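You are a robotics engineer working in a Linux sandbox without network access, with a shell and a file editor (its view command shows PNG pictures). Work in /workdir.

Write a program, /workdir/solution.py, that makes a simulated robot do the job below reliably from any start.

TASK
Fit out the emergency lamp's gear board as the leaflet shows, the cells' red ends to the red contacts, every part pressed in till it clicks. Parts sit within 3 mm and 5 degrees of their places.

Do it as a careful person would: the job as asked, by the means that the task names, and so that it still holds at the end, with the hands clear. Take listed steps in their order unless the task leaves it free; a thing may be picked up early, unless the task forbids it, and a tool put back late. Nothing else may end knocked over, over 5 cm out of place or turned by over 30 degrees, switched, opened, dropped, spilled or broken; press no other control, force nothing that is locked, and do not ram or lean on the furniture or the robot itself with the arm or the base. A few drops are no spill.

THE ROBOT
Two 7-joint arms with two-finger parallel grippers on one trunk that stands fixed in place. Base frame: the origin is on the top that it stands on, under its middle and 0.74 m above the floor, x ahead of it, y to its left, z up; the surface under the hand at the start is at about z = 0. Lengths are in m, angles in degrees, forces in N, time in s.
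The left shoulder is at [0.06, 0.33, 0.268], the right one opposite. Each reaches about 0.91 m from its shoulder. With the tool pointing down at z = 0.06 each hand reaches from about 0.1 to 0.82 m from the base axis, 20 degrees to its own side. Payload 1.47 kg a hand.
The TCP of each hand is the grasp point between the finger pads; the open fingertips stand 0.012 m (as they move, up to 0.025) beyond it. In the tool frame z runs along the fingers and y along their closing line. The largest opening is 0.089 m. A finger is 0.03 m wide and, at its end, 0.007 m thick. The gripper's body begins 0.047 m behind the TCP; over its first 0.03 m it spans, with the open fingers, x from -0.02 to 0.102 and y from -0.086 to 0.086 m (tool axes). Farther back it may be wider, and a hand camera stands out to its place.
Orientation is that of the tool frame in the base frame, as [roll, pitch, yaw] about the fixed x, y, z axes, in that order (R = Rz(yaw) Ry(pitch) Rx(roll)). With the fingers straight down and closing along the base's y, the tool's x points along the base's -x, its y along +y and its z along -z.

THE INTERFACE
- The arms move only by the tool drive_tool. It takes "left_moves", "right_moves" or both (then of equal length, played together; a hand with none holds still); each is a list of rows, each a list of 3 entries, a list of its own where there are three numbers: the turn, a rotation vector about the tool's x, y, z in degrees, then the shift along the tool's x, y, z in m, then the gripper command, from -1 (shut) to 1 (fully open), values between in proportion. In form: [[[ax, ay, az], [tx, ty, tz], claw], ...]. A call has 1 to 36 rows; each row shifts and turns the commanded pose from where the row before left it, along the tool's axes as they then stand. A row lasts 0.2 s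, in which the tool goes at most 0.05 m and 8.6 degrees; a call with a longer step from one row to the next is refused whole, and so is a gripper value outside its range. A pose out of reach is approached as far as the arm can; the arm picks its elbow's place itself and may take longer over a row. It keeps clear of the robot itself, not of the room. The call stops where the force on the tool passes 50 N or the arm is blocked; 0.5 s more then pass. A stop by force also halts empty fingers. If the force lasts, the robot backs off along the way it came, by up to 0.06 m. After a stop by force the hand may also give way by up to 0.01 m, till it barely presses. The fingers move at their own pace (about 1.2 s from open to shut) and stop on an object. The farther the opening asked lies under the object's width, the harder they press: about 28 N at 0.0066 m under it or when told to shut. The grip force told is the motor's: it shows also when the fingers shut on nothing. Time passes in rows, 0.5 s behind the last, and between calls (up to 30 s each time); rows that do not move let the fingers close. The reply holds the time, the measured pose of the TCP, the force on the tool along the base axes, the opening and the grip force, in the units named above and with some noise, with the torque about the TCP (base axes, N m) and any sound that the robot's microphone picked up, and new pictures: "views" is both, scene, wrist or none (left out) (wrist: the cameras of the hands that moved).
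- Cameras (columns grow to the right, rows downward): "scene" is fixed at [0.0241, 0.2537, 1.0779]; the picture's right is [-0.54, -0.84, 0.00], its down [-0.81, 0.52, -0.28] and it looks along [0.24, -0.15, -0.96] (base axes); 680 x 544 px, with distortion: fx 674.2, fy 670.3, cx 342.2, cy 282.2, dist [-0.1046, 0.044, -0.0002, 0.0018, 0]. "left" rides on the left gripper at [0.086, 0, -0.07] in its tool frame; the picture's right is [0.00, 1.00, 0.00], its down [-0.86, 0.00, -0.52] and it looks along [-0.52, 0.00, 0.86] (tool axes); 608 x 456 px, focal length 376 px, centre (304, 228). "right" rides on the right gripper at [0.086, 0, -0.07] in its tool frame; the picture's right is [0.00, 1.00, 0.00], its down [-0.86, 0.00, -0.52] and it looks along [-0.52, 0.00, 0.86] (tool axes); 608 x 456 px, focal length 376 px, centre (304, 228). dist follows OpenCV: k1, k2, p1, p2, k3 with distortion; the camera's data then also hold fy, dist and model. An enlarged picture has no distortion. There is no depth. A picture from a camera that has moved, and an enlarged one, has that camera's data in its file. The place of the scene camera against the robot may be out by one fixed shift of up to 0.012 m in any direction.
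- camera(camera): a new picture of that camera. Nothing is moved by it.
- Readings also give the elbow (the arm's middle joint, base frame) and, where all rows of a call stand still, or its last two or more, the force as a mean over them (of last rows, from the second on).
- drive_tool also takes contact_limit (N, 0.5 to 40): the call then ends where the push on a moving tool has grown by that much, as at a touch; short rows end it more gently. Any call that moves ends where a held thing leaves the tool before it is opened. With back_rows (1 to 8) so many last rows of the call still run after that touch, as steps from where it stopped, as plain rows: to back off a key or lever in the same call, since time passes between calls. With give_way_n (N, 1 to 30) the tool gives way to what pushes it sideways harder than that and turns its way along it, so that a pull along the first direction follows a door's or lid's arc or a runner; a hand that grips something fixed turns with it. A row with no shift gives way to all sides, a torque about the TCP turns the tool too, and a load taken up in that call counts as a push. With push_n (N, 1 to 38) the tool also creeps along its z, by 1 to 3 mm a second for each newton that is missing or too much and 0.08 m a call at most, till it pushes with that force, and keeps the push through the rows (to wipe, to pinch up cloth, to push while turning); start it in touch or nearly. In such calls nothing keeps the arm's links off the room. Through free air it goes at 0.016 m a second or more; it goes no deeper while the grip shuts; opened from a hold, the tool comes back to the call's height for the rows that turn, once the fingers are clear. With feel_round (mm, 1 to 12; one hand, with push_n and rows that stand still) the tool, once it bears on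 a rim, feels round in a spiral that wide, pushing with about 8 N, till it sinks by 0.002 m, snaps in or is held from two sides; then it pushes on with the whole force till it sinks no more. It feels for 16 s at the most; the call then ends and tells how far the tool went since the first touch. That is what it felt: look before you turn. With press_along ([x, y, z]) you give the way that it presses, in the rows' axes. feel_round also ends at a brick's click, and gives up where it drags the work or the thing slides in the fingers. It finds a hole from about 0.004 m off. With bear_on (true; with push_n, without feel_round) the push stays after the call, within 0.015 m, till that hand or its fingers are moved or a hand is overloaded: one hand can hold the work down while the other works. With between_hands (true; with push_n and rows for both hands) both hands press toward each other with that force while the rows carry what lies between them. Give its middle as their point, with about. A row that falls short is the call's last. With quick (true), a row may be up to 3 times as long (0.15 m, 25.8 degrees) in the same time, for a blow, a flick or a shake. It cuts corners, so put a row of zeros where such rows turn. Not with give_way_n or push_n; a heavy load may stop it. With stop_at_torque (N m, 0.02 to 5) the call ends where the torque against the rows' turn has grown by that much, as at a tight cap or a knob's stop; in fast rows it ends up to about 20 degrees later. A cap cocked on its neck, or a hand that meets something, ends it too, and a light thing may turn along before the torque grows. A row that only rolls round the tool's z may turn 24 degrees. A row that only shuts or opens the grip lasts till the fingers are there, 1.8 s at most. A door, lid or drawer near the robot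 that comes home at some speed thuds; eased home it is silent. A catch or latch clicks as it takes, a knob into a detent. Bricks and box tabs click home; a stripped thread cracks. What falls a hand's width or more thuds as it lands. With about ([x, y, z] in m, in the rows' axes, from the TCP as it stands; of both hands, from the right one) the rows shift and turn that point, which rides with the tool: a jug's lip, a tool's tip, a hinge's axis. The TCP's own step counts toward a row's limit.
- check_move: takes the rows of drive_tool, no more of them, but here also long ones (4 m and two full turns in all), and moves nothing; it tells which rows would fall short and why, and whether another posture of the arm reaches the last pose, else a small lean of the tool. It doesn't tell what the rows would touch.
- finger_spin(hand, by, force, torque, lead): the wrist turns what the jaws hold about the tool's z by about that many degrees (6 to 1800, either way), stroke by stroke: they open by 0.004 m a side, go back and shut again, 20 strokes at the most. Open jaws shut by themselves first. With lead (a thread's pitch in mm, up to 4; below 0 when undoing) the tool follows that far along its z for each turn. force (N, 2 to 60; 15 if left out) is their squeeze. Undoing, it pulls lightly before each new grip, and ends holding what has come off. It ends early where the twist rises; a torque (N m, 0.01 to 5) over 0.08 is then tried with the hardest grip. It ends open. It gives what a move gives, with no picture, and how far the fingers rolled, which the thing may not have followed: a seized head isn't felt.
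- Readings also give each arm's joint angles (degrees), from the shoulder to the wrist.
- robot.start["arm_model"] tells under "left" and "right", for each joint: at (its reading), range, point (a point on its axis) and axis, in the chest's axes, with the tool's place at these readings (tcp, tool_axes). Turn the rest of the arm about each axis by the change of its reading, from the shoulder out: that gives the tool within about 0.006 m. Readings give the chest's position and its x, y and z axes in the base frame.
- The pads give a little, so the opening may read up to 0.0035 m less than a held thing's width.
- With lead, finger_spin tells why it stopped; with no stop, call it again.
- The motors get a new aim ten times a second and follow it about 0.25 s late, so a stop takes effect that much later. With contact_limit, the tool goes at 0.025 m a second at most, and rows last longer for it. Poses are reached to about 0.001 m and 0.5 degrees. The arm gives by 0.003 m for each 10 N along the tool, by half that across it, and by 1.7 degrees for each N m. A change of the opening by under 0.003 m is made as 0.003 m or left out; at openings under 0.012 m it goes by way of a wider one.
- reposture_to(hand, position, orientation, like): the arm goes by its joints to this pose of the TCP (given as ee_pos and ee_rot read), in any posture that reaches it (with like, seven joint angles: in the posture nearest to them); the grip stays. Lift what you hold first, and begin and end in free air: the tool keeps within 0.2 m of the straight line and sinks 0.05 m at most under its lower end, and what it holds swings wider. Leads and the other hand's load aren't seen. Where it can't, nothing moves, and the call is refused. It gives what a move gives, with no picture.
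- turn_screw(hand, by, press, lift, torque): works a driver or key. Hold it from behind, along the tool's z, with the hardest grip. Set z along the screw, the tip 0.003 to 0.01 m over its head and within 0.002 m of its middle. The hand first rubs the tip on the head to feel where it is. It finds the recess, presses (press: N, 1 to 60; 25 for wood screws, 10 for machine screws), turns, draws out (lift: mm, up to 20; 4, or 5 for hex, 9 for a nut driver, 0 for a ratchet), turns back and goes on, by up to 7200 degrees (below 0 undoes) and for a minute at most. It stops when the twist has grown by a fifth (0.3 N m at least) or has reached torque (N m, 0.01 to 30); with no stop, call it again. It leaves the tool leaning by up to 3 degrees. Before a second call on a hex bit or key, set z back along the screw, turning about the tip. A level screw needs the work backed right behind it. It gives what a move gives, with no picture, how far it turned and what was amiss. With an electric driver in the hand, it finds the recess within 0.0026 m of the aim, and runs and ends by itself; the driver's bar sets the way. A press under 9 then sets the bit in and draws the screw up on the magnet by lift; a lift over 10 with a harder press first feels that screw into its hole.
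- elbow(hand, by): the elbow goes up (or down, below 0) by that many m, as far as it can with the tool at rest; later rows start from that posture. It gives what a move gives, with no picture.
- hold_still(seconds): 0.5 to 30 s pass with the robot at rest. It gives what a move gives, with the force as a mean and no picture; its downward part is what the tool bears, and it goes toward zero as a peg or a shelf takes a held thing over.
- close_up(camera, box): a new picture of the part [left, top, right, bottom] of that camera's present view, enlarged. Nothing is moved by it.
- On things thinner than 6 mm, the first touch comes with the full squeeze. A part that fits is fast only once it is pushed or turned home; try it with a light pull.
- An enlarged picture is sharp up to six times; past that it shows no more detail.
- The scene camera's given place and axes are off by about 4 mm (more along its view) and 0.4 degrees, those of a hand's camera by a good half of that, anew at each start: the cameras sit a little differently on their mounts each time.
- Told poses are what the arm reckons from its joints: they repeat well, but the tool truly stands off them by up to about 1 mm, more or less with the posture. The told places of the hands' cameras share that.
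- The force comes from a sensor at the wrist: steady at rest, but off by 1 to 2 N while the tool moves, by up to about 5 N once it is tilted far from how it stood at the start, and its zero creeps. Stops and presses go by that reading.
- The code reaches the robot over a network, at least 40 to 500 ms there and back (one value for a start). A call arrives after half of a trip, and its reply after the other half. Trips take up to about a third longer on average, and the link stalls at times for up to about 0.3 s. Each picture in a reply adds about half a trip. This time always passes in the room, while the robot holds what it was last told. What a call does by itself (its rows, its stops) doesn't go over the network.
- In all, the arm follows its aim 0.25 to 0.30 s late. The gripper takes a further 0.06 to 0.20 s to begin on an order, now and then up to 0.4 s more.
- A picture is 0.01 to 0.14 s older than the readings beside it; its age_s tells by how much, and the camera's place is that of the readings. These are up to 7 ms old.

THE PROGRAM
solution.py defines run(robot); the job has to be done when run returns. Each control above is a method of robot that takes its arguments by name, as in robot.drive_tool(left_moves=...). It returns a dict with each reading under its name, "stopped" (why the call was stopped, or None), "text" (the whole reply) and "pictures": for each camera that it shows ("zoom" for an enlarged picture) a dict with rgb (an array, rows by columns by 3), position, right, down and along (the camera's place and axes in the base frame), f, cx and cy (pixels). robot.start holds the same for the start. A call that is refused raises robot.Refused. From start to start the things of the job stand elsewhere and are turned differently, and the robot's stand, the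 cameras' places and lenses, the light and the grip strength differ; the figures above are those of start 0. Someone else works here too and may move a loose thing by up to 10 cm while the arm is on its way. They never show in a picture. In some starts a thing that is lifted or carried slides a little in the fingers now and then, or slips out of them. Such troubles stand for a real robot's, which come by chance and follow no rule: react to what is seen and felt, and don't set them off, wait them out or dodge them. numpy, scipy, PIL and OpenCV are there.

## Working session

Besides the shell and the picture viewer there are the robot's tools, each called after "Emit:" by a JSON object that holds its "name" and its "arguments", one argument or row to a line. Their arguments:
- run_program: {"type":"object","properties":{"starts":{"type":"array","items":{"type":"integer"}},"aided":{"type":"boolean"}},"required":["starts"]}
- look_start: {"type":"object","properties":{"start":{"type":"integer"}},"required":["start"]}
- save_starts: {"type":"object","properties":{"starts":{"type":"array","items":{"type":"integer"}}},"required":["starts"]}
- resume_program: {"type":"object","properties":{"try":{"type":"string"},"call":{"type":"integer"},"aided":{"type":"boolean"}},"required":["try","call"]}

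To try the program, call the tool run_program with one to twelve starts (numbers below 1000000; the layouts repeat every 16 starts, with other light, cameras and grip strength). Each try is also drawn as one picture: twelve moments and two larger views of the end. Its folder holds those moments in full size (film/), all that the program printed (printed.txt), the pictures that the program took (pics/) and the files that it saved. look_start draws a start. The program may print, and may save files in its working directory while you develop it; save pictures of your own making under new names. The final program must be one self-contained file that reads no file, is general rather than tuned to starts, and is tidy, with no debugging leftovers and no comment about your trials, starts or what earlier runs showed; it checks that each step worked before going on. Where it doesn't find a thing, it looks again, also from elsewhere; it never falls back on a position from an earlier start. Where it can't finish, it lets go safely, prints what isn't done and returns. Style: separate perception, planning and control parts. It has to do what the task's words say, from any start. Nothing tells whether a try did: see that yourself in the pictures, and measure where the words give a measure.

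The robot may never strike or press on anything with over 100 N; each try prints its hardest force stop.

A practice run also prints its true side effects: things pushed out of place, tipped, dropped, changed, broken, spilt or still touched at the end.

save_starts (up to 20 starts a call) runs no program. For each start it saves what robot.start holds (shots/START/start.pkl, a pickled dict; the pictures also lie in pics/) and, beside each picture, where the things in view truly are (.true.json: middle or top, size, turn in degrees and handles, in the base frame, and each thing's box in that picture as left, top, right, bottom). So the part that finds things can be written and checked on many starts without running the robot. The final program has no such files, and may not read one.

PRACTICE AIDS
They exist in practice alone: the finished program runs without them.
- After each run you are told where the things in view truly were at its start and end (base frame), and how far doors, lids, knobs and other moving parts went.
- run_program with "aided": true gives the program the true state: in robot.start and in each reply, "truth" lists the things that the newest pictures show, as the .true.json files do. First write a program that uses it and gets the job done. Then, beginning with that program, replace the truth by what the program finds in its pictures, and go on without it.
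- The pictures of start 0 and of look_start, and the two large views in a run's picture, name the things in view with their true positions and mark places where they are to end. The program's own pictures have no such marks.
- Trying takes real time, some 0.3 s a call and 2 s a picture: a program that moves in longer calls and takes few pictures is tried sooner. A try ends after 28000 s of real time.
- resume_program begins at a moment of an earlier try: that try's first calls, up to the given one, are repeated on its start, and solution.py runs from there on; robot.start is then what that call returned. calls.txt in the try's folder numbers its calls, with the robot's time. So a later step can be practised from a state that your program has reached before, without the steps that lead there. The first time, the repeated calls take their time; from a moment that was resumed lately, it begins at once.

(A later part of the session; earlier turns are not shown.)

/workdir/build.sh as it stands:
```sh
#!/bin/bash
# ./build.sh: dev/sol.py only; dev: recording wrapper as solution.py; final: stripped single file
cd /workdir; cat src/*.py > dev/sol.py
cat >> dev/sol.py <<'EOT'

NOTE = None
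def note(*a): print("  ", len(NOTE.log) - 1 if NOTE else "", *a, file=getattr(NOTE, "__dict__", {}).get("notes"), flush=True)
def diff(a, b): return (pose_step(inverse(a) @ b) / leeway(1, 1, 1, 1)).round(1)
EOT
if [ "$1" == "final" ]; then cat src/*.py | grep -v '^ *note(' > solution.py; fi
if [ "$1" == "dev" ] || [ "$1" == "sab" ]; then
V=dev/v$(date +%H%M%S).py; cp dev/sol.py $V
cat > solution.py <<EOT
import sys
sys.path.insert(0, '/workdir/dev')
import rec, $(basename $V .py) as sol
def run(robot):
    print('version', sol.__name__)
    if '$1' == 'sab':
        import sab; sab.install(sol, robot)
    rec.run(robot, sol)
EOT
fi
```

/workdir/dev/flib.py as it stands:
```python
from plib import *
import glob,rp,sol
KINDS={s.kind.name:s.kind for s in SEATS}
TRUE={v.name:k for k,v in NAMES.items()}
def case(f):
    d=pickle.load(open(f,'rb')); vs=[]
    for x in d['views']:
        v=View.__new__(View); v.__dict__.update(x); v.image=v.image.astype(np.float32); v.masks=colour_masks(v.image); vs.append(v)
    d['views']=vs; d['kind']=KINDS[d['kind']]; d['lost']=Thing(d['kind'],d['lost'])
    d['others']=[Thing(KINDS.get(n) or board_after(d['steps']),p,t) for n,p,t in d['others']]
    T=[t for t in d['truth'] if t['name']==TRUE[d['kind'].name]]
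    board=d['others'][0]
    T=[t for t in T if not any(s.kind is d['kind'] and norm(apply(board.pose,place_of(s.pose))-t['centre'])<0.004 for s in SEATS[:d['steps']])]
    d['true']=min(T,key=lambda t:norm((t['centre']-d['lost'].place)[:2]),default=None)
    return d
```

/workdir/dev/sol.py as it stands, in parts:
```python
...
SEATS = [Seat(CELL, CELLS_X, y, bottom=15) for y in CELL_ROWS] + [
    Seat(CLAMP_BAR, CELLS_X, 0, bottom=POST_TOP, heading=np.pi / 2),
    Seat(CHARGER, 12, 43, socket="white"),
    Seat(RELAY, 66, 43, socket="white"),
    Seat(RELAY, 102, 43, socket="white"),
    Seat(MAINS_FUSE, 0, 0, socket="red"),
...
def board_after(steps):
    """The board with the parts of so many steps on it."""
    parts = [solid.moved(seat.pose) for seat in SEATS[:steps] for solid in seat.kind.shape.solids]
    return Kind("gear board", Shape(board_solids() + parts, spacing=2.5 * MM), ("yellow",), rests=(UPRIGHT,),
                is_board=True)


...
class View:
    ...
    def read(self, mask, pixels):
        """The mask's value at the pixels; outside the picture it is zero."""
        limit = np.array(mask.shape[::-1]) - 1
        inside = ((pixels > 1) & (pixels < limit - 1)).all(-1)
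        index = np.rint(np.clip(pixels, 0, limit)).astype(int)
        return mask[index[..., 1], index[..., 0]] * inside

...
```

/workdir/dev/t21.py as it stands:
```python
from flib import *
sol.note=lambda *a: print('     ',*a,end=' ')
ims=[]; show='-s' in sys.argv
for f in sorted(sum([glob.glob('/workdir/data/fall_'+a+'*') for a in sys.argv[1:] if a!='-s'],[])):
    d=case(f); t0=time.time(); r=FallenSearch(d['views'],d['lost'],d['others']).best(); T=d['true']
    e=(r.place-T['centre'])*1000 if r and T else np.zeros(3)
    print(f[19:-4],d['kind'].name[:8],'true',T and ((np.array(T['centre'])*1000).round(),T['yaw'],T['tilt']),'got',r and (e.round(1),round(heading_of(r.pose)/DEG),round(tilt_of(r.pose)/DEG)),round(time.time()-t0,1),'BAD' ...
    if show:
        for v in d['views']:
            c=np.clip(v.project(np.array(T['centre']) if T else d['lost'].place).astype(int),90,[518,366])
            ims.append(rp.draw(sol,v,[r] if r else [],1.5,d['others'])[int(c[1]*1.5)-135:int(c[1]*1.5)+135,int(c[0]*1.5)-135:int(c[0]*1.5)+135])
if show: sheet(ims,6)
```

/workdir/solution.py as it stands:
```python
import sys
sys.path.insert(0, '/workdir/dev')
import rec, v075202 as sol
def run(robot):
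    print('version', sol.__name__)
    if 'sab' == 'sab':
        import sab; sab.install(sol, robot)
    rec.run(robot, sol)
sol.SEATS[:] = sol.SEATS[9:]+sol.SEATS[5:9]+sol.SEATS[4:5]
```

```bash
cd /workdir && cat src/45_planner.py
```

```text
FULL_OPENING, SHUT = 0.0888, 0.0
RELEASE_GAP = 5 * MM
CARRY_HEIGHT = 0.068   # of the lowest point of the hand and its load
TRANSIT_FLOOR = 0.050  # nothing on the bench is higher
OPEN_FINGERS = finger_balls(FULL_OPENING)
LEANS = np.arange(-30, 61, 15) * DEG
SIDLING_LEANS = np.array([-38, -30, 30, 38, 45, 52, 60]) * DEG


class Setback(Exception):
    """A step went wrong in a way that another try may put right."""


class NoWay(Setback):
    """No route was found, or the arm would not take it."""


@dataclass(eq=False)
class Grasp:
    thing: Thing
    hold: np.ndarray  # the tool's pose in the part's frame
    width: float
    lean: float
    cost: float

    def __post_init__(self):
        self.pose = self.thing.pose @ self.hold


@dataclass(eq=False)
class Transfer:
    """How an arm takes a part to a goal, with the postures from which it goes down at either end."""
    arm: "Arm"
    grasp: Grasp
    entry: np.ndarray  # where the hand comes down before it slides to the grasp
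    opening: float
    goal: np.ndarray
    over_part: np.ndarray
    over_goal: np.ndarray
    cost: float
    to_seat: bool = False


@dataclass(frozen=True)
class Approach:
    """How the hand gets to a grasp."""
    gaps: tuple = (14 * MM, 8 * MM)  # by how much its fingers may be opened beyond the part's width
    jostling: bool = False           # it may brush other loose parts
    sidling: bool = False            # it leans away from an arm's foot and slides in from that side


APPROACHES = (Approach(), Approach(jostling=True), Approach((8 * MM,), sidling=True), Approach((FULL_OPENING,), sidling=True))


@lru_cache(maxsize=64)
def finger_points(opening):
    solids = finger_solids(opening)
    return np.vstack([np.r_[solid.corners, solid.edges(4 * MM)[:, 0], solid.spots(6 * MM)[:, 0]] for solid in solids[:3] + solids[4:7]])


@lru_cache(maxsize=None)
def bearing_points(kind, axis):
    """The points of a part on which pads that close along this axis can bear."""
    body = kind.shape.solids[0].corners
    on_line = kind.round_about not in (None, axis)
    return np.array(list(itertools.product(*(
        [0.0] if k == axis or on_line and k != kind.round_about
        else np.arange(body[:, k].min() + 1 * MM, body[:, k].max(), (1 if on_line else 2) * MM) for k in range(3)))))


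def grasps_of(thing, leans=LEANS, offsets=np.linspace(-1, 1, 9), spin_step=30 * DEG):
    """The ways to pinch a part from above, with the fingertips clear of what it stands on."""
    kind, size = thing.kind, thing.kind.shape.size
    roll = inverse(thing.pose) @ levelled(thing)
    upward = (thing.pose @ roll)[2, :3]
    top = np.abs(upward).argmax()
    up = np.eye(3)[top] * np.sign(upward[top])
    heights = [kind.grip_height if up[2] > 0 or kind.round_about == 0 else 2.5 * MM]
    if up[2] < 1 and kind.round_about != 0 or thing.is_perched:
        heights += [heights[0] + rise for rise in ((2 * MM,) if kind.round_about == 0 else (5 * MM, 10 * MM))]
    spins = turn("z", np.arange(0, 89 * DEG, spin_step)) if kind.round_about == top else [roll]
    for axis in (k for k in range(3) if k != top and size[k] < 0.07):
        points, tip = bearing_points(kind, axis), tip_reach(size[axis])
        farthest = max(0.35 * size[3 - top - axis], 13 * MM)
        for closing, lean, offset, height in itertools.product(np.outer((1, -1), np.eye(3)[axis]), leans, offsets, heights):
            ahead, low_corner = np.cross(up, closing), max(FINGER_WIDTH / 2 * abs(np.sin(lean)) - kind.let_go_at / 2, 0)
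            tips = ahead * offset * farthest + up * (height + low_corner - size[top] / 2)
            hold = make_pose(Rotation.from_matrix(np.transpose([ahead, closing, -up])), tips) @ turn("y", lean) @ shift(z=-tip)
            x, _, z = apply(inverse(hold), points).T
            borne = ((np.abs(x) < FINGER_WIDTH / 2) & (z < tip - 1.5 * MM)).sum()
            if borne >= (4 if kind.round_about == top else 8):
                awkward = axis != 1 and kind.round_about != top
                cost = abs(lean) / (15 * DEG) + 1.2 * abs(offset) + 12 / min(borne, 24) + 2 * awkward + heights.index(height)
                yield from (Grasp(thing, spin @ hold, size[axis], lean, cost) for spin in spins)


def load_balls(load):
    """Balls round a part that is given in the tool frame."""
    size = load.kind.shape.size
    radius = norm(np.sort(size)[:2]) / 2
    end = np.eye(3)[size.argmax()] * max(size.max() / 2 - 0.6 * radius, 0)
    return capsule_balls(apply(load.pose, end), apply(load.pose, -end), radius)


def hand_balls(opening, load=None):
    return np.vstack([finger_balls(opening), load_balls(load)]) if load else finger_balls(opening)


def at_carry_height(tool, opening, load=None):
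    points = np.vstack([finger_points(opening)] + ([apply(load.pose, load.kind.shape.corners)] if load else []))
    return raised(tool, CARRY_HEIGHT - apply(tool, points)[:, 2].min())


def entry_for(tool, sidling):
    """Where a hand comes down before it slides to its grasp between the pads' planes."""
    way = tool[:3, 2] * [-1, -1, 0] if sidling else [0, 0, 1] - tool[2, 1] * tool[:3, 1]
    return shift(*unit(way) * 25 * MM) @ tool


def looking_at(target, distance, heading, lean):
    """The tool pose from which the camera has the target a little above the middle of its picture."""
    tool = hand_pose((0, 0, 0), heading, lean)
    return shift(*(target - apply(tool @ CAMERA_MOUNT, unit([0, -0.1, 1]) * distance))) @ tool


SEARCH_VIEWS = np.array([looking_at(np.array([x, y, 0]), 0.33, heading, 20 * DEG)
                         for x in np.arange(0.1, 0.55, 0.1) for y in np.arange(-0.5, 0.65, 0.1) for heading in circle(8)])


def discomfort(joints):
    """How far postures are from those that the arm keeps to by itself."""
    bent = np.abs(joints) / DEG
    return bent[:, 2] / 200 + bent[:, 4] / 60 + np.maximum(bent[:, 6] - 135, 0) / 30


def joint_travel(first, second):
    return norm((first - second) * [1, 1, 0.7, 1, 0.5, 0.5, 0.3])


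class Planner:
    """Chooses grasps, postures, viewpoints and routes that keep clear of the room and of the robot."""

    def __init__(self, bench, arms, scene_camera):
        self.bench, self.arms = bench, arms
        self.fixed_balls = np.vstack([TRUNK_BALLS, np.r_[scene_camera, 0.09]])
        self.collars = [FOOT_COLLAR.moved(shift(*arm.chain.shoulder[:2])) for arm in arms]
        self.random = np.random.default_rng(0)
        self.failed_grasps, self.view_uses = [], np.zeros(len(SEARCH_VIEWS))
        self.parked = {}
        for arm in arms:
            outward = np.sign(arm.chain.shoulder[1])
            joints = arm.chain.postures(hand_pose(arm.chain.shoulder + [0.22, 0.04 * outward, 0.26], 0.0))
            self.parked[arm] = joints[discomfort(joints).argmin()]

    def other(self, arm):
        return self.arms[1 - self.arms.index(arm)]

    def robot_balls(self, looking):
        """All of the robot that can get in the way of this arm's camera."""
        rows = [TRUNK_BALLS]
        for arm in self.arms:
            centres, radii, links = arm.chain.balls(arm.joints, finger_balls(arm.width))
            rows.append(np.c_[centres, radii][(links < 6) | (arm is not looking)])
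        return np.vstack(rows)

    def room(self, arm, joints, extra, hand_floor=TRANSIT_FLOOR, other_joints=None):
        """For each posture, the room to spare at the bench, the walls, the leaflet, the trunk, the other arm,
        the arm itself, and the postures that it has refused.
        """
        centres, radii, links = arm.chain.balls(joints, extra)
        moving, other = links > 1, self.other(arm)
        other_balls = other.chain.balls(self.parked[other] if other_joints is None else other_joints, OPEN_FINGERS)

        def gap(chosen, distances):
            return (distances.reshape(len(joints), -1) - radii[chosen]).min(1)

        def gap_to_balls(chosen, other_centres, other_radii):
            return gap(chosen, (cdist(centres[:, chosen].reshape(-1, 3), other_centres) - other_radii).min(1))

        first, second = np.nonzero(links[:, None] - links > np.where(links[:, None] == 7, 1, 2))
        apart = norm(centres[:, first] - centres[:, second]) - radii[second] - np.where(links[first] == 7, 0.022, 0.005)
        from_refused = joint_travel(joints[:, None], np.reshape(arm.refused, (-1, 7))).min(1, initial=np.pi)
        return np.c_[gap(moving, centres[:, moving, 2] - np.where(links[moving] < 7, TRANSIT_FLOOR, hand_floor)),
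                     gap(moving, (self.bench.walls - centres[:, moving, :2]).min(-1)) - 0.03,
                     gap(moving, self.bench.leaflet.distance(centres[:, moving])) - 0.012,
                     gap_to_balls(moving, self.fixed_balls[:, :3], self.fixed_balls[:, 3]) - 0.005,
                     gap_to_balls(moving, *other_balls[:2]) - 0.022,
                     gap(first, apart),
                     0.1 * (from_refused - 12 * DEG)]

    def posture(self, arm, tool, extra, down_to=None, spare=0.0):
        """The best posture for a pose, with so much room to spare, and its cost; or None.

        The arm must be free to go down from there to another pose.
        """
        lowest, floor = (tool, TRANSIT_FLOOR) if down_to is None else (down_to, -1.0)
        found = arm.chain.postures(lowest)
        found = found[discomfort(found).argsort()[:48:2]]
        rounds = [(found[:1], 0), (found[1:], 0)]
        if arm.is_near(tool):
            present, reached = arm.chain.followed(arm.joints[None], lowest)
            rounds.insert(0, (present[reached], -1.5))
        best = None, np.inf
        for lower, bonus in rounds:
            if len(lower) and discomfort(lower).min() + bonus < best[1] - 0.05:
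                upper, reached = arm.chain.followed(lower, tool)
                high, low = self.room(arm, upper, extra), self.room(arm, lower, extra, hand_floor=floor)
                room = np.minimum(high, low)[:, 1:].min(1)
                cost = discomfort(lower) + bonus + np.maximum(0.025 - room, 0) * 60 + np.maximum(-room, 0) * 400
                cost[~reached | (room < spare) | (low[:, 0] < 0)] = np.inf
                best = min(best, (upper[cost.argmin()], cost.min()), key=lambda choice: choice[1])
        return best if np.isfinite(best[1]) else None

    def hand_fits(self, tool, opening, ignored=(), foot_gap=6.5 * MM):
        """Whether the hand at this pose keeps off the table, the things on it and the arms' feet."""
        tips, body = apply(tool, finger_points(opening)), apply(tool, HAND_BALLS[:, :3])
        if tips[:, 2].min() < 1 * MM or (body[:, 2] - HAND_BALLS[:, 3]).min() < 14 * MM:
            return False
        if min(collar.distance(tips).min() for collar in self.collars) < foot_gap:
            return False
        low = body[:, 2] - HAND_BALLS[:, 3] < TRANSIT_FLOOR
        return self.bench.is_clear(tips, 1.2 * MM, ignored) and all(
            self.bench.is_clear(centre[None], radius, ignored) for centre, radius in zip(body[low], HAND_BALLS[low, 3]))

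    def work_posture(self, arm, tool, opening, load=None, sidling=False):
        """The posture at carry height from which the arm goes down to this pose, and its cost, or None."""
        over = at_carry_height(entry_for(tool, sidling), opening, load)
        return self.posture(arm, over, hand_balls(opening, load), down_to=tool, spare=-6 * MM * sidling)

    def posture_over(self, arm, tool):
        """The posture from which the arm can lower its load to this pose and let go of it there."""
        posture = self.work_posture(arm, tool, arm.width + RELEASE_GAP, arm.load)
        if not posture:
            raise Setback("it can't be brought there as it is held")
        return posture[0]

    def resting_place(self, arm):
        """A pose on bare table for the part that the arm holds and the posture over it; failing that, straight down."""
        held, options = arm.held, []
        upward = levelled(held)[2, :3]
        level, _ = Rotation.align_vectors([0, 0, 1], levelled(held)[:3, np.abs(upward).argmax()] * np.sign(upward[np.abs(upward).argmax()]))
        pose = make_pose(level * Rotation.from_matrix(held.pose[:3, :3]), (0, 0, 0))
        pose = raised(pose, -apply(pose, held.kind.shape.corners)[:, 2].min())
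        for spot, heading in itertools.product(self.bench.free_spots(held.kind.shape.radius + 25 * MM), circle(8)):
            goal = shift(*spot) @ turn("z", heading) @ pose
            posture = self.work_posture(arm, goal @ inverse(arm.load.pose), arm.width, arm.load)
            if posture:
                options.append((posture[1] + joint_travel(arm.joints, posture[0]), goal, posture[0]))
        below = raised(held.pose, -apply(held.pose, held.kind.shape.corners)[:, 2].min())
        return min(options, key=lambda option: option[0], default=(0, below, arm.joints))[1:]

    def press_posture(self, arm, top):
        """An arm, a pose that has its shut fingertips on this point, and the posture over it; the nearest first."""
        options = [(2 * (presser is not arm) + abs(lean) / 8 + abs(spin) / 90, presser, lean * DEG, spin * DEG)
                   for presser in self.arms for lean in (0, 15, -15, 30) for spin in range(-150, 181, 30)]
        best, choice = np.inf, None
        for cost, presser, lean, spin in sorted(options, key=lambda option: option[0]):
            tool = hand_pose(top, heading_of(arm.aim) + spin, lean) @ shift(np.sign(lean) * FINGER_WIDTH / 2, 0, -tip_reach(SHUT))
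            pushing = shift(*presser.chain.downward(tool, 14 * MM)) @ tool
            posture = (cost + 1 < best and self.hand_fits(raised(tool, 1 * MM), SHUT)
                       and self.posture(presser, at_carry_height(tool, SHUT), hand_balls(SHUT), down_to=pushing))
            if posture and cost + posture[1] < best:
                best, choice = cost + posture[1], (presser, tool, posture[0])
        if choice is None:
            raise Setback("no hand gets at its top")
        return choice

    def views_round(self, arm, target, distance):
        """Postures that look at a target from three sides, in the order in which the wrist passes them."""
        found = [self.posture(arm, looking_at(target, distance, heading, 10 * DEG), OPEN_FINGERS, spare=8 * MM)
                 for heading in circle(18)]
        postures = sorted((posture[0] for posture in found if posture), key=lambda joints: joints[6] * -np.sign(arm.joints[6] or 1))
        return [postures[k * len(postures) // 6] for k in (1, 3, 5)] if len(postures) >= 3 else postures

    def search_view(self, interest):
        """The arm and the posture from which a camera sees most of what is of interest, or None."""
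        x, y, depth = np.moveaxis(apply(inverse(SEARCH_VIEWS @ CAMERA_MOUNT), SEARCH_GRID), -1, 0)
        seen = (depth < SHARP_RANGE) & (np.abs(x) < 0.75 * depth) & (y > -0.55 * depth) & (y < 0.12 * depth)
        gains = seen @ interest / (1 + self.view_uses)
        choices = []
        for index in np.argsort(-gains):
            for arm in self.arms:
                posture = self.posture(arm, SEARCH_VIEWS[index], OPEN_FINGERS, spare=8 * MM)
                if posture:
                    effort = posture[1] + joint_travel(arm.joints, posture[0]) + 2 * self.other(arm).at_work
                    choices.append((gains[index] / (8 + effort), index, arm, posture[0]))
            if len(choices) >= 10:
                break
        if not choices:
            return None
        _, index, arm, joints = max(choices, key=lambda choice: choice[0])
        self.view_uses[index] += 1
        return arm, joints

    def route(self, arm, goal):
        """Postures that lead the arm to the goal, nowhere with less room than at either end or than is ample."""
        start, extra = arm.joints, hand_balls(arm.width, arm.load)

        def room(joints):
            return self.room(arm, joints, extra, other_joints=self.other(arm).joints)

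        def free(first, second):
            count = 2 + int(joint_travel(first, second) / (2 * DEG))
            return (room(np.linspace(first, second, count)) > least).all()

        least = np.minimum(room(np.array([start, goal])).min(0) - 3 * MM, [0.0, 0.01, 0.02, 0.02, 0.02, 0.015, 0.0])
        if free(start, goal):
            return [goal]
        count = 300
        shares = self.random.uniform(-0.3, 1.3, (count, 2)).clip(0, 1)[:, [0, 0, 0, 0, 0, 0, 1]]
        detours = self.random.normal(size=(count, 7)) * self.random.uniform(3, 35, (count, 1)) * DEG
        detours[:, 5] = detours[:, 5] / 3 - detours[:, 1] - detours[:, 3]
        nodes = (start + shares * (goal - start) + detours).clip(*(arm.chain.limits + [8 * DEG, -8 * DEG]).T)
        nodes = np.vstack([start, goal, nodes[(room(nodes) > least + 5 * MM).all(1)][:90]])
        lengths, checked = joint_travel(nodes[:, None], nodes) + 0.15, set()
        while True:
            before = dijkstra(lengths, indices=1, return_predecessors=True)[1]
            if before[0] < 0:
                raise NoWay(f"no free way for the {arm.side} arm")
            path = [0]
            while path[-1] != 1:
                path.append(before[path[-1]])
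            for first, second in zip(path, path[1:]):
                if (first, second) not in checked and not free(nodes[first], nodes[second]):
                    lengths[first, second] = lengths[second, first] = 0
                    break
                checked.add((first, second))
            else:
                return list(nodes[path[1:]])


class TransferSearch:
    """Looks for the best way to bring a part to its seat, straight or by way of a new grasp."""

    def __init__(self, planner, seat):
        self.planner, self.bench, self.kind = planner, planner.bench, seat.kind
        self.seat_poses = raised(self.bench.board.pose @ seat.pose, seat.kind.let_go_at) @ seat.kind.alike
        self.known = {}

    def best(self, things, may_detour):
        """The best transfer of any of these parts, or None. Jostling others and sidling in are last resorts."""
        for approach in APPROACHES:
            grasps = self._grasps(things, approach)
            direct = self._cheapest(self._to_seat(grasps), approach)
            if direct and (direct.cost < 6 or not may_detour):
                return replace(direct, to_seat=True)
            detour = self._cheapest(self._to_table(grasps), approach)
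            if direct or detour:
                return detour if not direct or detour and detour.cost < direct.cost else replace(direct, to_seat=True)
        return None

    def _grasps(self, things, approach):
        """The grasps of these parts, dearer where the part is in doubt or the grasp has failed before."""
        sampling = dict(leans=SIDLING_LEANS, spin_step=10 * DEG) if approach.sidling else {}
        grasps = [grasp for thing in things for grasp in grasps_of(thing, **sampling)]
        for grasp in grasps:
            failures = sum(np.all(np.less(gap_between(grasp.pose, pose), (5 * MM, 10 * DEG)))
                           for pose in self.planner.failed_grasps)
            grasp.cost += 2 * (1 - grasp.thing.trust) + 3 * failures
        return grasps

    def _to_seat(self, grasps):
        return [(grasp.cost, grasp, self.seat_poses) for grasp in grasps if tilt_of(levelled(grasp.thing)) < 35 * DEG]

    def _onward_cost(self, pose):
        """What it would cost to bring the part to its seat from this pose on the table."""
        grasps = [grasp for grasp in grasps_of(Thing(self.kind, pose), [0.0], [0, 1]) if grasp.cost < 2]
        onward = self._cheapest(self._to_seat(grasps), Approach(jostling=True))
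        return min(onward.cost, 5) if onward else 5

    def _to_table(self, grasps):
        """Ways to set a part down on bare table, turned toward upright; it may topple the last few degrees."""
        kind, options = self.kind, []
        spots = self.bench.free_spots(kind.shape.radius + 25 * MM)
        places = [shift(*spot) @ turn("z", heading) for spot in spots for heading in circle(12)]
        onward = [0 if kind.round_about == 2 else self._onward_cost(raised(place, kind.shape.size[2] / 2)) for place in places]
        topple = (30 if kind.round_about == 2 else 12) * DEG
        for grasp, swing in itertools.product(grasps, (0, np.pi / 2, -np.pi / 2, np.pi / 2 - topple, topple - np.pi / 2)):
            if not LEANS[0] - 4 * DEG < grasp.lean + swing < LEANS[-1] + 4 * DEG:
                continue
            resting = hand_pose((0, 0, 0), 0.0, grasp.lean + np.sign(swing) * np.pi / 2) @ inverse(grasp.hold)
            tool = hand_pose((0, 0, 0), 0.0, grasp.lean + swing)
            part, quarters_left = tool @ inverse(grasp.hold), round(tilt_of(resting) / (np.pi / 2))
            bottom = apply(part, kind.shape.corners)[:, 2].min()
            lowest = min(bottom, apply(tool, finger_points(grasp.width))[:, 2].min() - 2 * MM)
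            cost = grasp.cost + (bottom - lowest) / (2 * MM) + (0 < abs(swing) < np.pi / 2) + 12 * quarters_left
            part = turn("z", 0 if quarters_left else -heading_of(resting)) @ shift(-part[0, 3], -part[1, 3], -lowest) @ part
            options += [(cost + later, grasp, [place @ part]) for place, later in zip(places, onward)]
        return options

    def _once(self, function, tool, *arguments):
        key = (function, tool.round(4).tobytes(), *arguments)
            self.known[key] = function(tool, *arguments)

    def _opening(self, tool, grasp, approach):
        ignored = self.bench.loose + [grasp.thing] if approach.jostling else [grasp.thing]
        if not self.planner.hand_fits(tool, grasp.width, ignored, 0.5 * MM):
            return None
        poses = (tool, entry_for(tool, approach.sidling))[:1 + approach.sidling]
        return next((opening for opening in np.minimum(grasp.width + np.array(approach.gaps), FULL_OPENING)
                     if all(self.planner.hand_fits(pose, opening, ignored) for pose in poses)), None)

    def _posture(self, tool, arm, opening, sidling=False):
        return self.planner.work_posture(arm, tool, opening, sidling=sidling)

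    def _cheapest(self, options, approach):
        """Among the cheapest workable options of (cost, grasp, goals), the one that suits an arm best."""
        best, limit = None, np.inf
        for cost, grasp, goals in sorted(options, key=lambda option: option[0]):
            if cost > limit:
                break
            opening = self._once(self._opening, grasp.pose, grasp, approach)
            for arm in self.planner.arms if opening else ():
                over_part = self._once(self._posture, grasp.pose, arm, opening, approach.sidling)
                for goal in goals if over_part else ():
                    tool, release = goal @ grasp.hold, grasp.width + RELEASE_GAP
                    over_goal = self._once(self._posture, tool, arm, release)
                    if over_goal and self._once(self.planner.hand_fits, tool, release, (grasp.thing,)):
                        way = joint_travel(arm.joints, over_part[0]) + joint_travel(over_part[0], over_goal[0])
                        total = cost + over_part[1] + over_goal[1] + 0.3 * way + (opening < grasp.width + 10 * MM)
                        limit = min(limit, max(cost + 0.2, total - 2))
                        if best is None or total < best.cost:
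                            best = Transfer(arm, grasp, entry_for(grasp.pose, approach.sidling), opening, goal,
                                            over_part[0], over_goal[0], total)
        return best
```

```bash
cd /workdir && cat src/50_control.py; cat dev/sab.py; cat dev/ed.py
```

```text
# =============================================================================
# Control: moving an arm, feeling, and taking pictures
# =============================================================================

MOST_ROWS = 32


class Dropped(Setback):
    """A part has left the fingers."""

    def __init__(self, thing):
        super().__init__("it slipped out of the fingers")
        self.thing = thing


class Arm:
    """One arm with its gripper and camera. Its aim is the commanded pose, its pose the measured one."""

    def __init__(self, robot, side):
        self.robot, self.side, self.chain = robot, side, Chain(side, robot.start)
        self.mount, self.calibrated, self.balance = CAMERA_MOUNT, False, WhiteBalance()
        self.opening = FULL_OPENING
        self.load = None      # the part that it holds, in the tool frame
        self.at_work = True   # away from its parking place
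        self.way_out = None   # the pose from which it has slid to a grasp
        self.refused = []     # postures that it would not go to
        self.clicks = 0
        self._read(robot.start)
        self.aim = self.pose

    @property
    def held(self):
        return replace(self.load, pose=self.pose @ self.load.pose)

    def is_near(self, tool):
        """Whether the hand is so nearly over or under this pose that it can go straight there."""
        return norm((place_of(tool) - place_of(self.pose))[:2]) < 30 * MM and gap_between(tool, self.pose)[1] < 20 * DEG

    def height_over(self, tool):
        return self.pose[2, 3] - tool[2, 3]

    def is_in(self, joints):
        return np.abs(joints - self.joints).max() < 25 * DEG

    def _read(self, reply):
        def reading(name):
            return np.array(reply[f"{self.side}_{name}"])

        self.pose = make_pose(Rotation.from_euler("xyz", reading("ee_rot"), degrees=True), reading("ee_pos"))
        self.joints, self.force = reading("joint angles") * DEG, reading("contact_force")
        self.width = float(reading("gripper_width"))
        self.clicks += "snap" in str(reply.get("heard"))

    def _command(self, control, **arguments):
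        try:
            reply = control(**arguments)
        except self.robot.Refused as refusal:
            self.refused.append(np.radians(arguments.get("like", np.degrees(self.joints))))
            raise NoWay(f"the {self.side} arm refused a move") from refusal
        self._read(reply)
        note("stopped", reply["stopped"][:150], self.width) if reply["stopped"] and "row's line" not in reply["stopped"] else None
        note("heard", reply["heard"]) if reply.get("heard") and reply["heard"] != "snap" else None
        shortfall = gap_between(self.pose, self.aim)[0] * ("out of reach" in reply["text"])
        if reply["stopped"] or shortfall:
            self.aim = self.pose
        if self.load and self.width < 4 * MM:
            lost, self.load = self.held, None
            raise Dropped(lost)
        if shortfall > 3 * MM:
            note("short", reply["text"].split("time_s")[0][:250])
            self.refused.append(self.joints)
            raise Setback(f"the {self.side} arm fell short")
        return reply

    def _drive(self, poses, **options):
        claw = float(np.clip(2 * self.opening / FULL_OPENING - 1, -1, 1))
        steps = [pose_step(inverse(first) @ second) for first, second in zip([self.aim, *poses], poses)]
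        self.aim = poses[-1]
        rows = [[(step[3:] / DEG).tolist(), step[:3].tolist(), claw] for step in steps]
        return self._command(self.robot.drive_tool, **{f"{self.side}_moves": rows}, **options)

    def _halted(self):
        """Raises the setback for a move that ended early; by then the fingers may be shutting on nothing."""
        self._drive([self.aim] * 3)
        raise Setback(f"the {self.side} arm was stopped on its way")

    def travel(self, route):
        """Goes through the postures in hops so short that the arm keeps to the planned way."""
        for start, end in zip([self.joints, *route], route):
            hops = int(np.ceil(max(np.abs((end - start) / DEG / ([45] * 6 + [120])).max(), 1)))
            for joints in np.linspace(start, end, hops + 1)[1:]:
                target = self.chain.tool(joints)
                angles = Rotation.from_matrix(target[:3, :3]).as_euler("xyz", degrees=True)
                if self._command(self.robot.reposture_to, hand=self.side, position=place_of(target).tolist(),
                                 orientation=angles.tolist(), like=(joints / DEG).tolist())["stopped"]:
                    self._halted()
                self.aim = target

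    def move(self, target, stride=20 * MM, contact=None):
        """Goes straight toward a pose, till it is there or meets a push of so many newtons."""
        start = self.aim
        line = pose_step(inverse(start) @ target)
        count = int(np.ceil(max(norm(line[:3]) / stride, norm(line[3:]) / (5 * DEG), 1)))
        poses = [start @ step_pose(line * (k + 1) / count) for k in range(count)]
        for first in range(0, count, MOST_ROWS):
            stopped = self._drive(poses[first:first + MOST_ROWS], **({"contact_limit": contact} if contact else {}))["stopped"]
            if stopped and "row's line" in stopped:
                share = place_of(inverse(start) @ self.pose) @ line[:3] / max(line[:3] @ line[:3], 1e-12)
                self.aim = start @ step_pose(line * np.clip(share, 0, 1))
                return
            if stopped:
                self._halted()

    def slide_to(self, entry, tool):
        """Comes down at the entry and slides on from there to the tool's pose, feeling its way."""
        for target, stride, way_out in ((entry, 10 * MM, None), (tool, 5 * MM, entry)):
            self.way_out = way_out
            self.move(target, stride, contact=5)
            if gap_between(self.pose, target)[0] > 3 * MM:
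                raise Setback("the fingers didn't get down to it")

    def rise(self, above=0.0):
        """Goes back the way that it came, and straight up to carry height or so much above it."""
        way_out, self.way_out = self.way_out, None
        if way_out is not None:
            self.move(way_out)
        target = raised(at_carry_height(self.aim, self.width, self.load), above)
        if target[2, 3] > self.aim[2, 3] + 1 * MM:
            self.move(target)

    def set_opening(self, opening):
        if opening != self.opening:
            self.opening = opening
            self._drive([self.aim])

    def let_go(self):
        thing, self.load = self.held, None
        self.set_opening(self.width + RELEASE_GAP)
        return thing

    def press(self, most_force, most_travel):
        """From a touch, pushes down step by step till a click, the force or the travel ends it."""
        self._drive([self.aim] * 2)
        clicks, top, rest_force = self.clicks, self.pose[2, 3], self.force
        push = np.zeros(3)
        while self.clicks == clicks and push[2] < most_force and top - self.pose[2, 3] < most_travel:
            step = self.chain.downward(self.aim, 3 * MM) * [push[2] > 2, push[2] > 2, 1] + push * [1, 1, 0] / 5000
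            if self._drive([shift(*step) @ self.aim] * 3)["stopped"] or self.pose[2, 3] - self.aim[2, 3] > 35 * MM:
                break
            push = self.force - rest_force
        note("press", round(1000 * (top - self.pose[2, 3]), 1), push.round(1), self.clicks - clicks)
        self.relax()

    def wiggle(self, radius):
        """From a touch, circles once under a light push, so that the held part slips off an edge."""
        pushing, angles = shift(*self.chain.downward(self.aim, 2.5 * MM)) @ self.aim, np.arange(11) * np.pi / 4
        self._drive([*shift(radius * np.cos(angles), radius * np.sin(angles)) @ pushing, pushing])
        self.relax()

    def relax(self):
        """Takes the push off by aiming where the tool is."""
        self.move(shift(*(place_of(self.pose) - place_of(self.aim))) @ self.aim)

    def _view(self, picture):
        if self.pose[2, 3] > 0.1:
            self.balance.take_in(picture["rgb"])
        view = View(picture, place_of(self.pose), self.mount, self.balance.gains)
        margin = int((1 if self.calibrated else 3) * MM * view.focal / 0.11)
        view.free &= ~view.outline(finger_solids(self.width), view.tool, margin)
        return view

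    def first_view(self):
        return self._view(self.robot.start["pictures"][self.side])

    def look(self):
        picture = self._drive([self.aim], views="wrist")["pictures"][self.side]
        return self._view(picture)

    def look_closely(self, points):
        """An enlarged view of the part of the picture that has these points in it."""
        whole = self.robot.start["pictures"][self.side]
        size = np.array(whole["rgb"].shape[1::-1])
        local = apply(inverse(self.pose @ self.mount), points)
        pixels = [whole["cx"], whole["cy"]] + whole["f"] * local[:, :2] / np.maximum(local[:, 2:], 0.02)
        half = size / 2 * np.clip(((np.ptp(pixels, axis=0) + 50) / size).max(), 0.25, 1)
        middle = np.clip((pixels.min(0) + pixels.max(0)) / 2, half, size - half)
        box = np.r_[middle - half, middle + half].astype(int).tolist()
        return self._view(self.robot.close_up(camera=self.side, box=box)["pictures"]["zoom"])


"""dev only: lets parts fall at random places, to practise finding and fetching them again"""
import numpy as np, rec
def install(sol, robot, p=0.75, most=1):
    rnd=np.random.default_rng(int(abs(robot.start['left_ee_pos'][0])*1e4+abs(robot.start['right_ee_pos'][1])*1e7)); count={}
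    def drop(arm, way):
        pose=arm.held; w=arm.width
        arm.load=None; arm.opening=w+0.006
        arm._drive([sol.shift(*way*(k+1))@arm.aim for k in range(3)])
        arm.rise(); arm.set_opening(0.0)
        sol.note("SAB dropped", pose.kind.name, (pose.place*1000).round())
        raise sol.Dropped(pose)
    def due(job,share):
        k=job.bench.steps_done
        if count.get(k,0)<most and rnd.random()<p*share: count[k]=count.get(k,0)+1; return True
    def way(): a=rnd.uniform(0,6.28); return np.array([np.cos(a),np.sin(a),0])*rnd.uniform(0,0.02)
    put_in, pick_up = sol.Job.put_in, sol.Job.pick_up
    def new_pick(job, transfer):
        pick_up(job, transfer)
        if due(job,0.3):
            arm=transfer.arm; arm.move(sol.shift(*way()*2)@arm.aim); drop(arm, way())
    def new_put(job, arm, seat):
        if due(job,1):
            if rnd.random()<0.35:
                job.hold_over(arm, seat); arm.move(sol.raised(job.tool_at_seat(arm, seat), rnd.uniform(seat.kind.lead_in+0.006,0.055)), stride=0.005, contact=4); drop(arm, way()*0)
            inward=sol.unit((job.bench.board.place-arm.held.place)*[1,1,0])
            arm.move(sol.shift(*(way()*1.5+inward*rnd.uniform(0,0.03)))@arm.aim); drop(arm, way())
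        put_in(job, arm, seat)
    sol.Job.put_in, sol.Job.pick_up = new_put, new_pick
G,P,V,B,R,L,C,J='10_geometry.py 20_product.py 30_perception.py 35_bench.py 40_robot.py 45_planner.py 50_control.py 60_job.py'.split()
def sub(f,a,b):
    f='/workdir/src/'+f; s=open(f).read(); assert s.count(a)==1,(f,a,s.count(a)); open(f,'w').write(s.replace(a,b))
def cut(f,a,b,new):
    f='/workdir/src/'+f; s=open(f).read(); assert s.count(a)==1,(f,a,s.count(a)); i=s.index(a); j=s.index(b,i) if b else len(s); open(f,'w').write(s[:i]+new+s[j:])
```

```bash
cd /workdir/dev && cat > _e.py <<'EOF'
s=open('flib.py').read()
s=s.replace("def case(f):\n","NORMAL=list(sol.SEATS)\ndef case(f):\n    order=NORMAL[9:]+NORMAL[5:9]+NORMAL[4:5] if any('fall_%s.'%r in f for r in REORDERED) else NORMAL\n    if order!=sol.SEATS: sol.SEATS[:]=order; board_after.cache_clear()\n")
s=s.replace("import glob,rp,sol\n","import glob,rp,sol\nREORDERED=[33]\n")
open('flib.py','w').write(s)
EOF
python _e.py; cd ..; ./build.sh; cd dev; cat plib.py | head -30; ls ../data | grep -c fall; (time python t21.py 33.59 33.76_00 33.76_01 33.76_02 33.76_03 33.76_04 -s) 2>&1 | tail -40
```

```text
import pickle,time,sys,json
sys.path.insert(0,'/workdir/dev')
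from sol import *
BOARD=board_after(0)
np.set_printoptions(precision=4,suppress=True,linewidth=200)
def tool_of(r,h): return make_pose(Rotation.from_euler('xyz',r[h+'_ee_rot'],degrees=True),r[h+'_ee_pos'])
def mkview(r,h,corr=np.eye(4),key=None):
    p=r['pictures'][key] if key else list(r['pictures'].values())[0]
    v=View(p,r[h+'_ee_pos'],CAMERA_MOUNT@corr,np.ones(3,np.float32)); v.rgb=p['rgb']; v.hand=h; v.truth=r.get('truth')
    v.free&=~v.outline(finger_solids(r[h+'_gripper_width']),v.tool,int(max(2,1.5*MM*v.focal/0.11)) if corr[0,3]==0 else 2)
    return v
def load(name,corr=None):
    return [(i,t,mkview(r,h,corr[h] if corr else np.eye(4))) for i,(t,h,r) in enumerate(pickle.load(open('/workdir/data/'+name,'rb'))) if r.get('pictures')]
def overlay(v,things,sc=1.5,others=(),label=True):
    im=v.rgb[:,:,::-1].copy(); im[~v.free]=im[~v.free]//2+np.uint8([40,0,40])
    im=cv2.resize(im,None,fx=sc,fy=sc,interpolation=cv2.INTER_CUBIC)
    for t in things:
        idx=visible_edges(v,t.kind.shape,t.pose,others)
        if len(idx):
            m,d,_=edge_misfit(v,t.kind.shape,t.pose,idx,1*MM)
            for u,ok in zip((v.project(apply(t.pose,t.kind.shape.edges[idx,0]))+0.5)*sc-0.5,abs(m)<3*d):
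                cv2.circle(im,(int(u[0]*16),int(u[1]*16)),12,(0,255,255) if ok else (255,0,255),-1,cv2.LINE_AA,4)
        u=v.project(t.place)*sc
        if label: cv2.putText(im,f'{t.kind.name[:8]} {t.trust:.2f}',(int(u[0])+10,int(u[1])-10),0,0.45,(255,255,255),1)
    return im
def sheet(ims,cols,name='a'):
    ims=list(ims)
    while len(ims)%cols: ims.append(ims[0]*0)
    cv2.imwrite(f'/workdir/pics/{name}.png',np.vstack([np.hstack(ims[i:i+cols]) for i in range(0,len(ims),cols)]))
def desc(t): return f"{t.kind.name[:14]:14s} {(t.place*1000).round(1)} yaw {heading_of(t.pose)/DEG:.1f} tilt {tilt_of(t.pose)/DEG:.1f} trust {t.trust:.2f}"
144
      fallen 0.8 1.0 0.47 33.59_0069 button c true (array([136.,  87.,   7.]), 22.0, 180) got (array([-0.5, -0.3,  1.4]), -96, 2) 2.7 BAD
      fallen 0.97 1.0 0.86 33.59_0108 button c true (array([136.,  53.,   8.]), -175.0, 90) got (array([-0.2, -1. , -0.9]), 5, 89) 3.1 
      fallen 0.88 1.0 0.58 33.59_0137 button c true (array([ 350., -118.,    7.]), -149.0, 180) got (array([-0.4, -0.5,  1.9]), 141, 2) 2.5 BAD
      fallen 0.9 1.0 0.59 33.59_0206 button c true (array([300.,  75.,   7.]), -161.0, 180) got (array([ 0.3, -0.2,  2.1]), 161, 3) 2.5 BAD
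      fallen 0.9 0.99 0.69 33.59_0357 button c true (array([300.,  75.,   7.]), -128.0, 180) got (array([-1. , -0.7,  2.7]), -130, 10) 2.4 BAD
      fallen 0.94 1.0 0.63 33.59_0436 button c true (array([324.,   0.,   7.]), -179.0, 180) got (array([-0.2, -0.3,  2. ]), -152, 2) 2.5 BAD
      fallen 0.89 1.0 0.62 33.59_0671 button c true (array([299., -24.,   7.]), -62.0, 180) got (array([ 0.2, -0.5,  2. ]), 154, 2) 3.1 BAD
      fallen 0.9 1.0 0.6 33.59_0731 button c true (array([300.,  50.,   7.]), -122.0, 180) got (array([-0.4, -0.2,  2. ]), -175, 2) 2.4 BAD
      fallen 0.91 1.0 0.61 33.59_0929 button c true (array([300., -24.,   7.]), -46.0, 180) got (array([-0.5,  0.4,  2.1]), -120, 1) 3.1 BAD
      fallen 0.93 1.0 0.71 33.76_0095 button c true (array([274.,  98.,   9.]), -100.0, 160) got (array([ 0.6, -1. ,  1.4]), -20, 19) 2.6 BAD
      fallen 0.91 1.0 0.71 33.76_0164 button c true (array([ 377., -176.,    7.]), -91.0, 180) got (array([0.4, 0.1, 1.6]), 155, 3) 2.3 BAD
      fallen 0.9 1.0 0.59 33.76_0267 button c true (array([400., -50.,   7.]), -59.0, 180) got (array([0.2, 0.1, 2.3]), 150, 3) 2.6 BAD
      fallen 0.93 1.0 0.65 33.76_0320 button c true (array([350., -49.,   7.]), -86.0, 180) got (array([-0.3, -0.3,  2.1]), 173, 3) 3.0 BAD
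      fallen 0.93 0.99 0.58 33.76_0374 button c true (array([400., -50.,   7.]), -68.0, 180) got (array([0.1, 0. , 1.5]), 54, 1) 2.6 BAD
      fallen 0.91 1.0 0.6 33.76_0431 button c true (array([350., -50.,   7.]), -83.0, 180) got (array([ 0. , -0.2,  2. ]), 67, 3) 3.0 BAD
      fallen 0.92 0.99 0.65 33.76_0489 button c true (array([399., -49.,   7.]), -57.0, 180) got (array([-0.4,  0.2,  1.9]), 148, 6) 2.5 BAD

real	0m46.357s
user	0m51.102s
sys	0m0.748s
```

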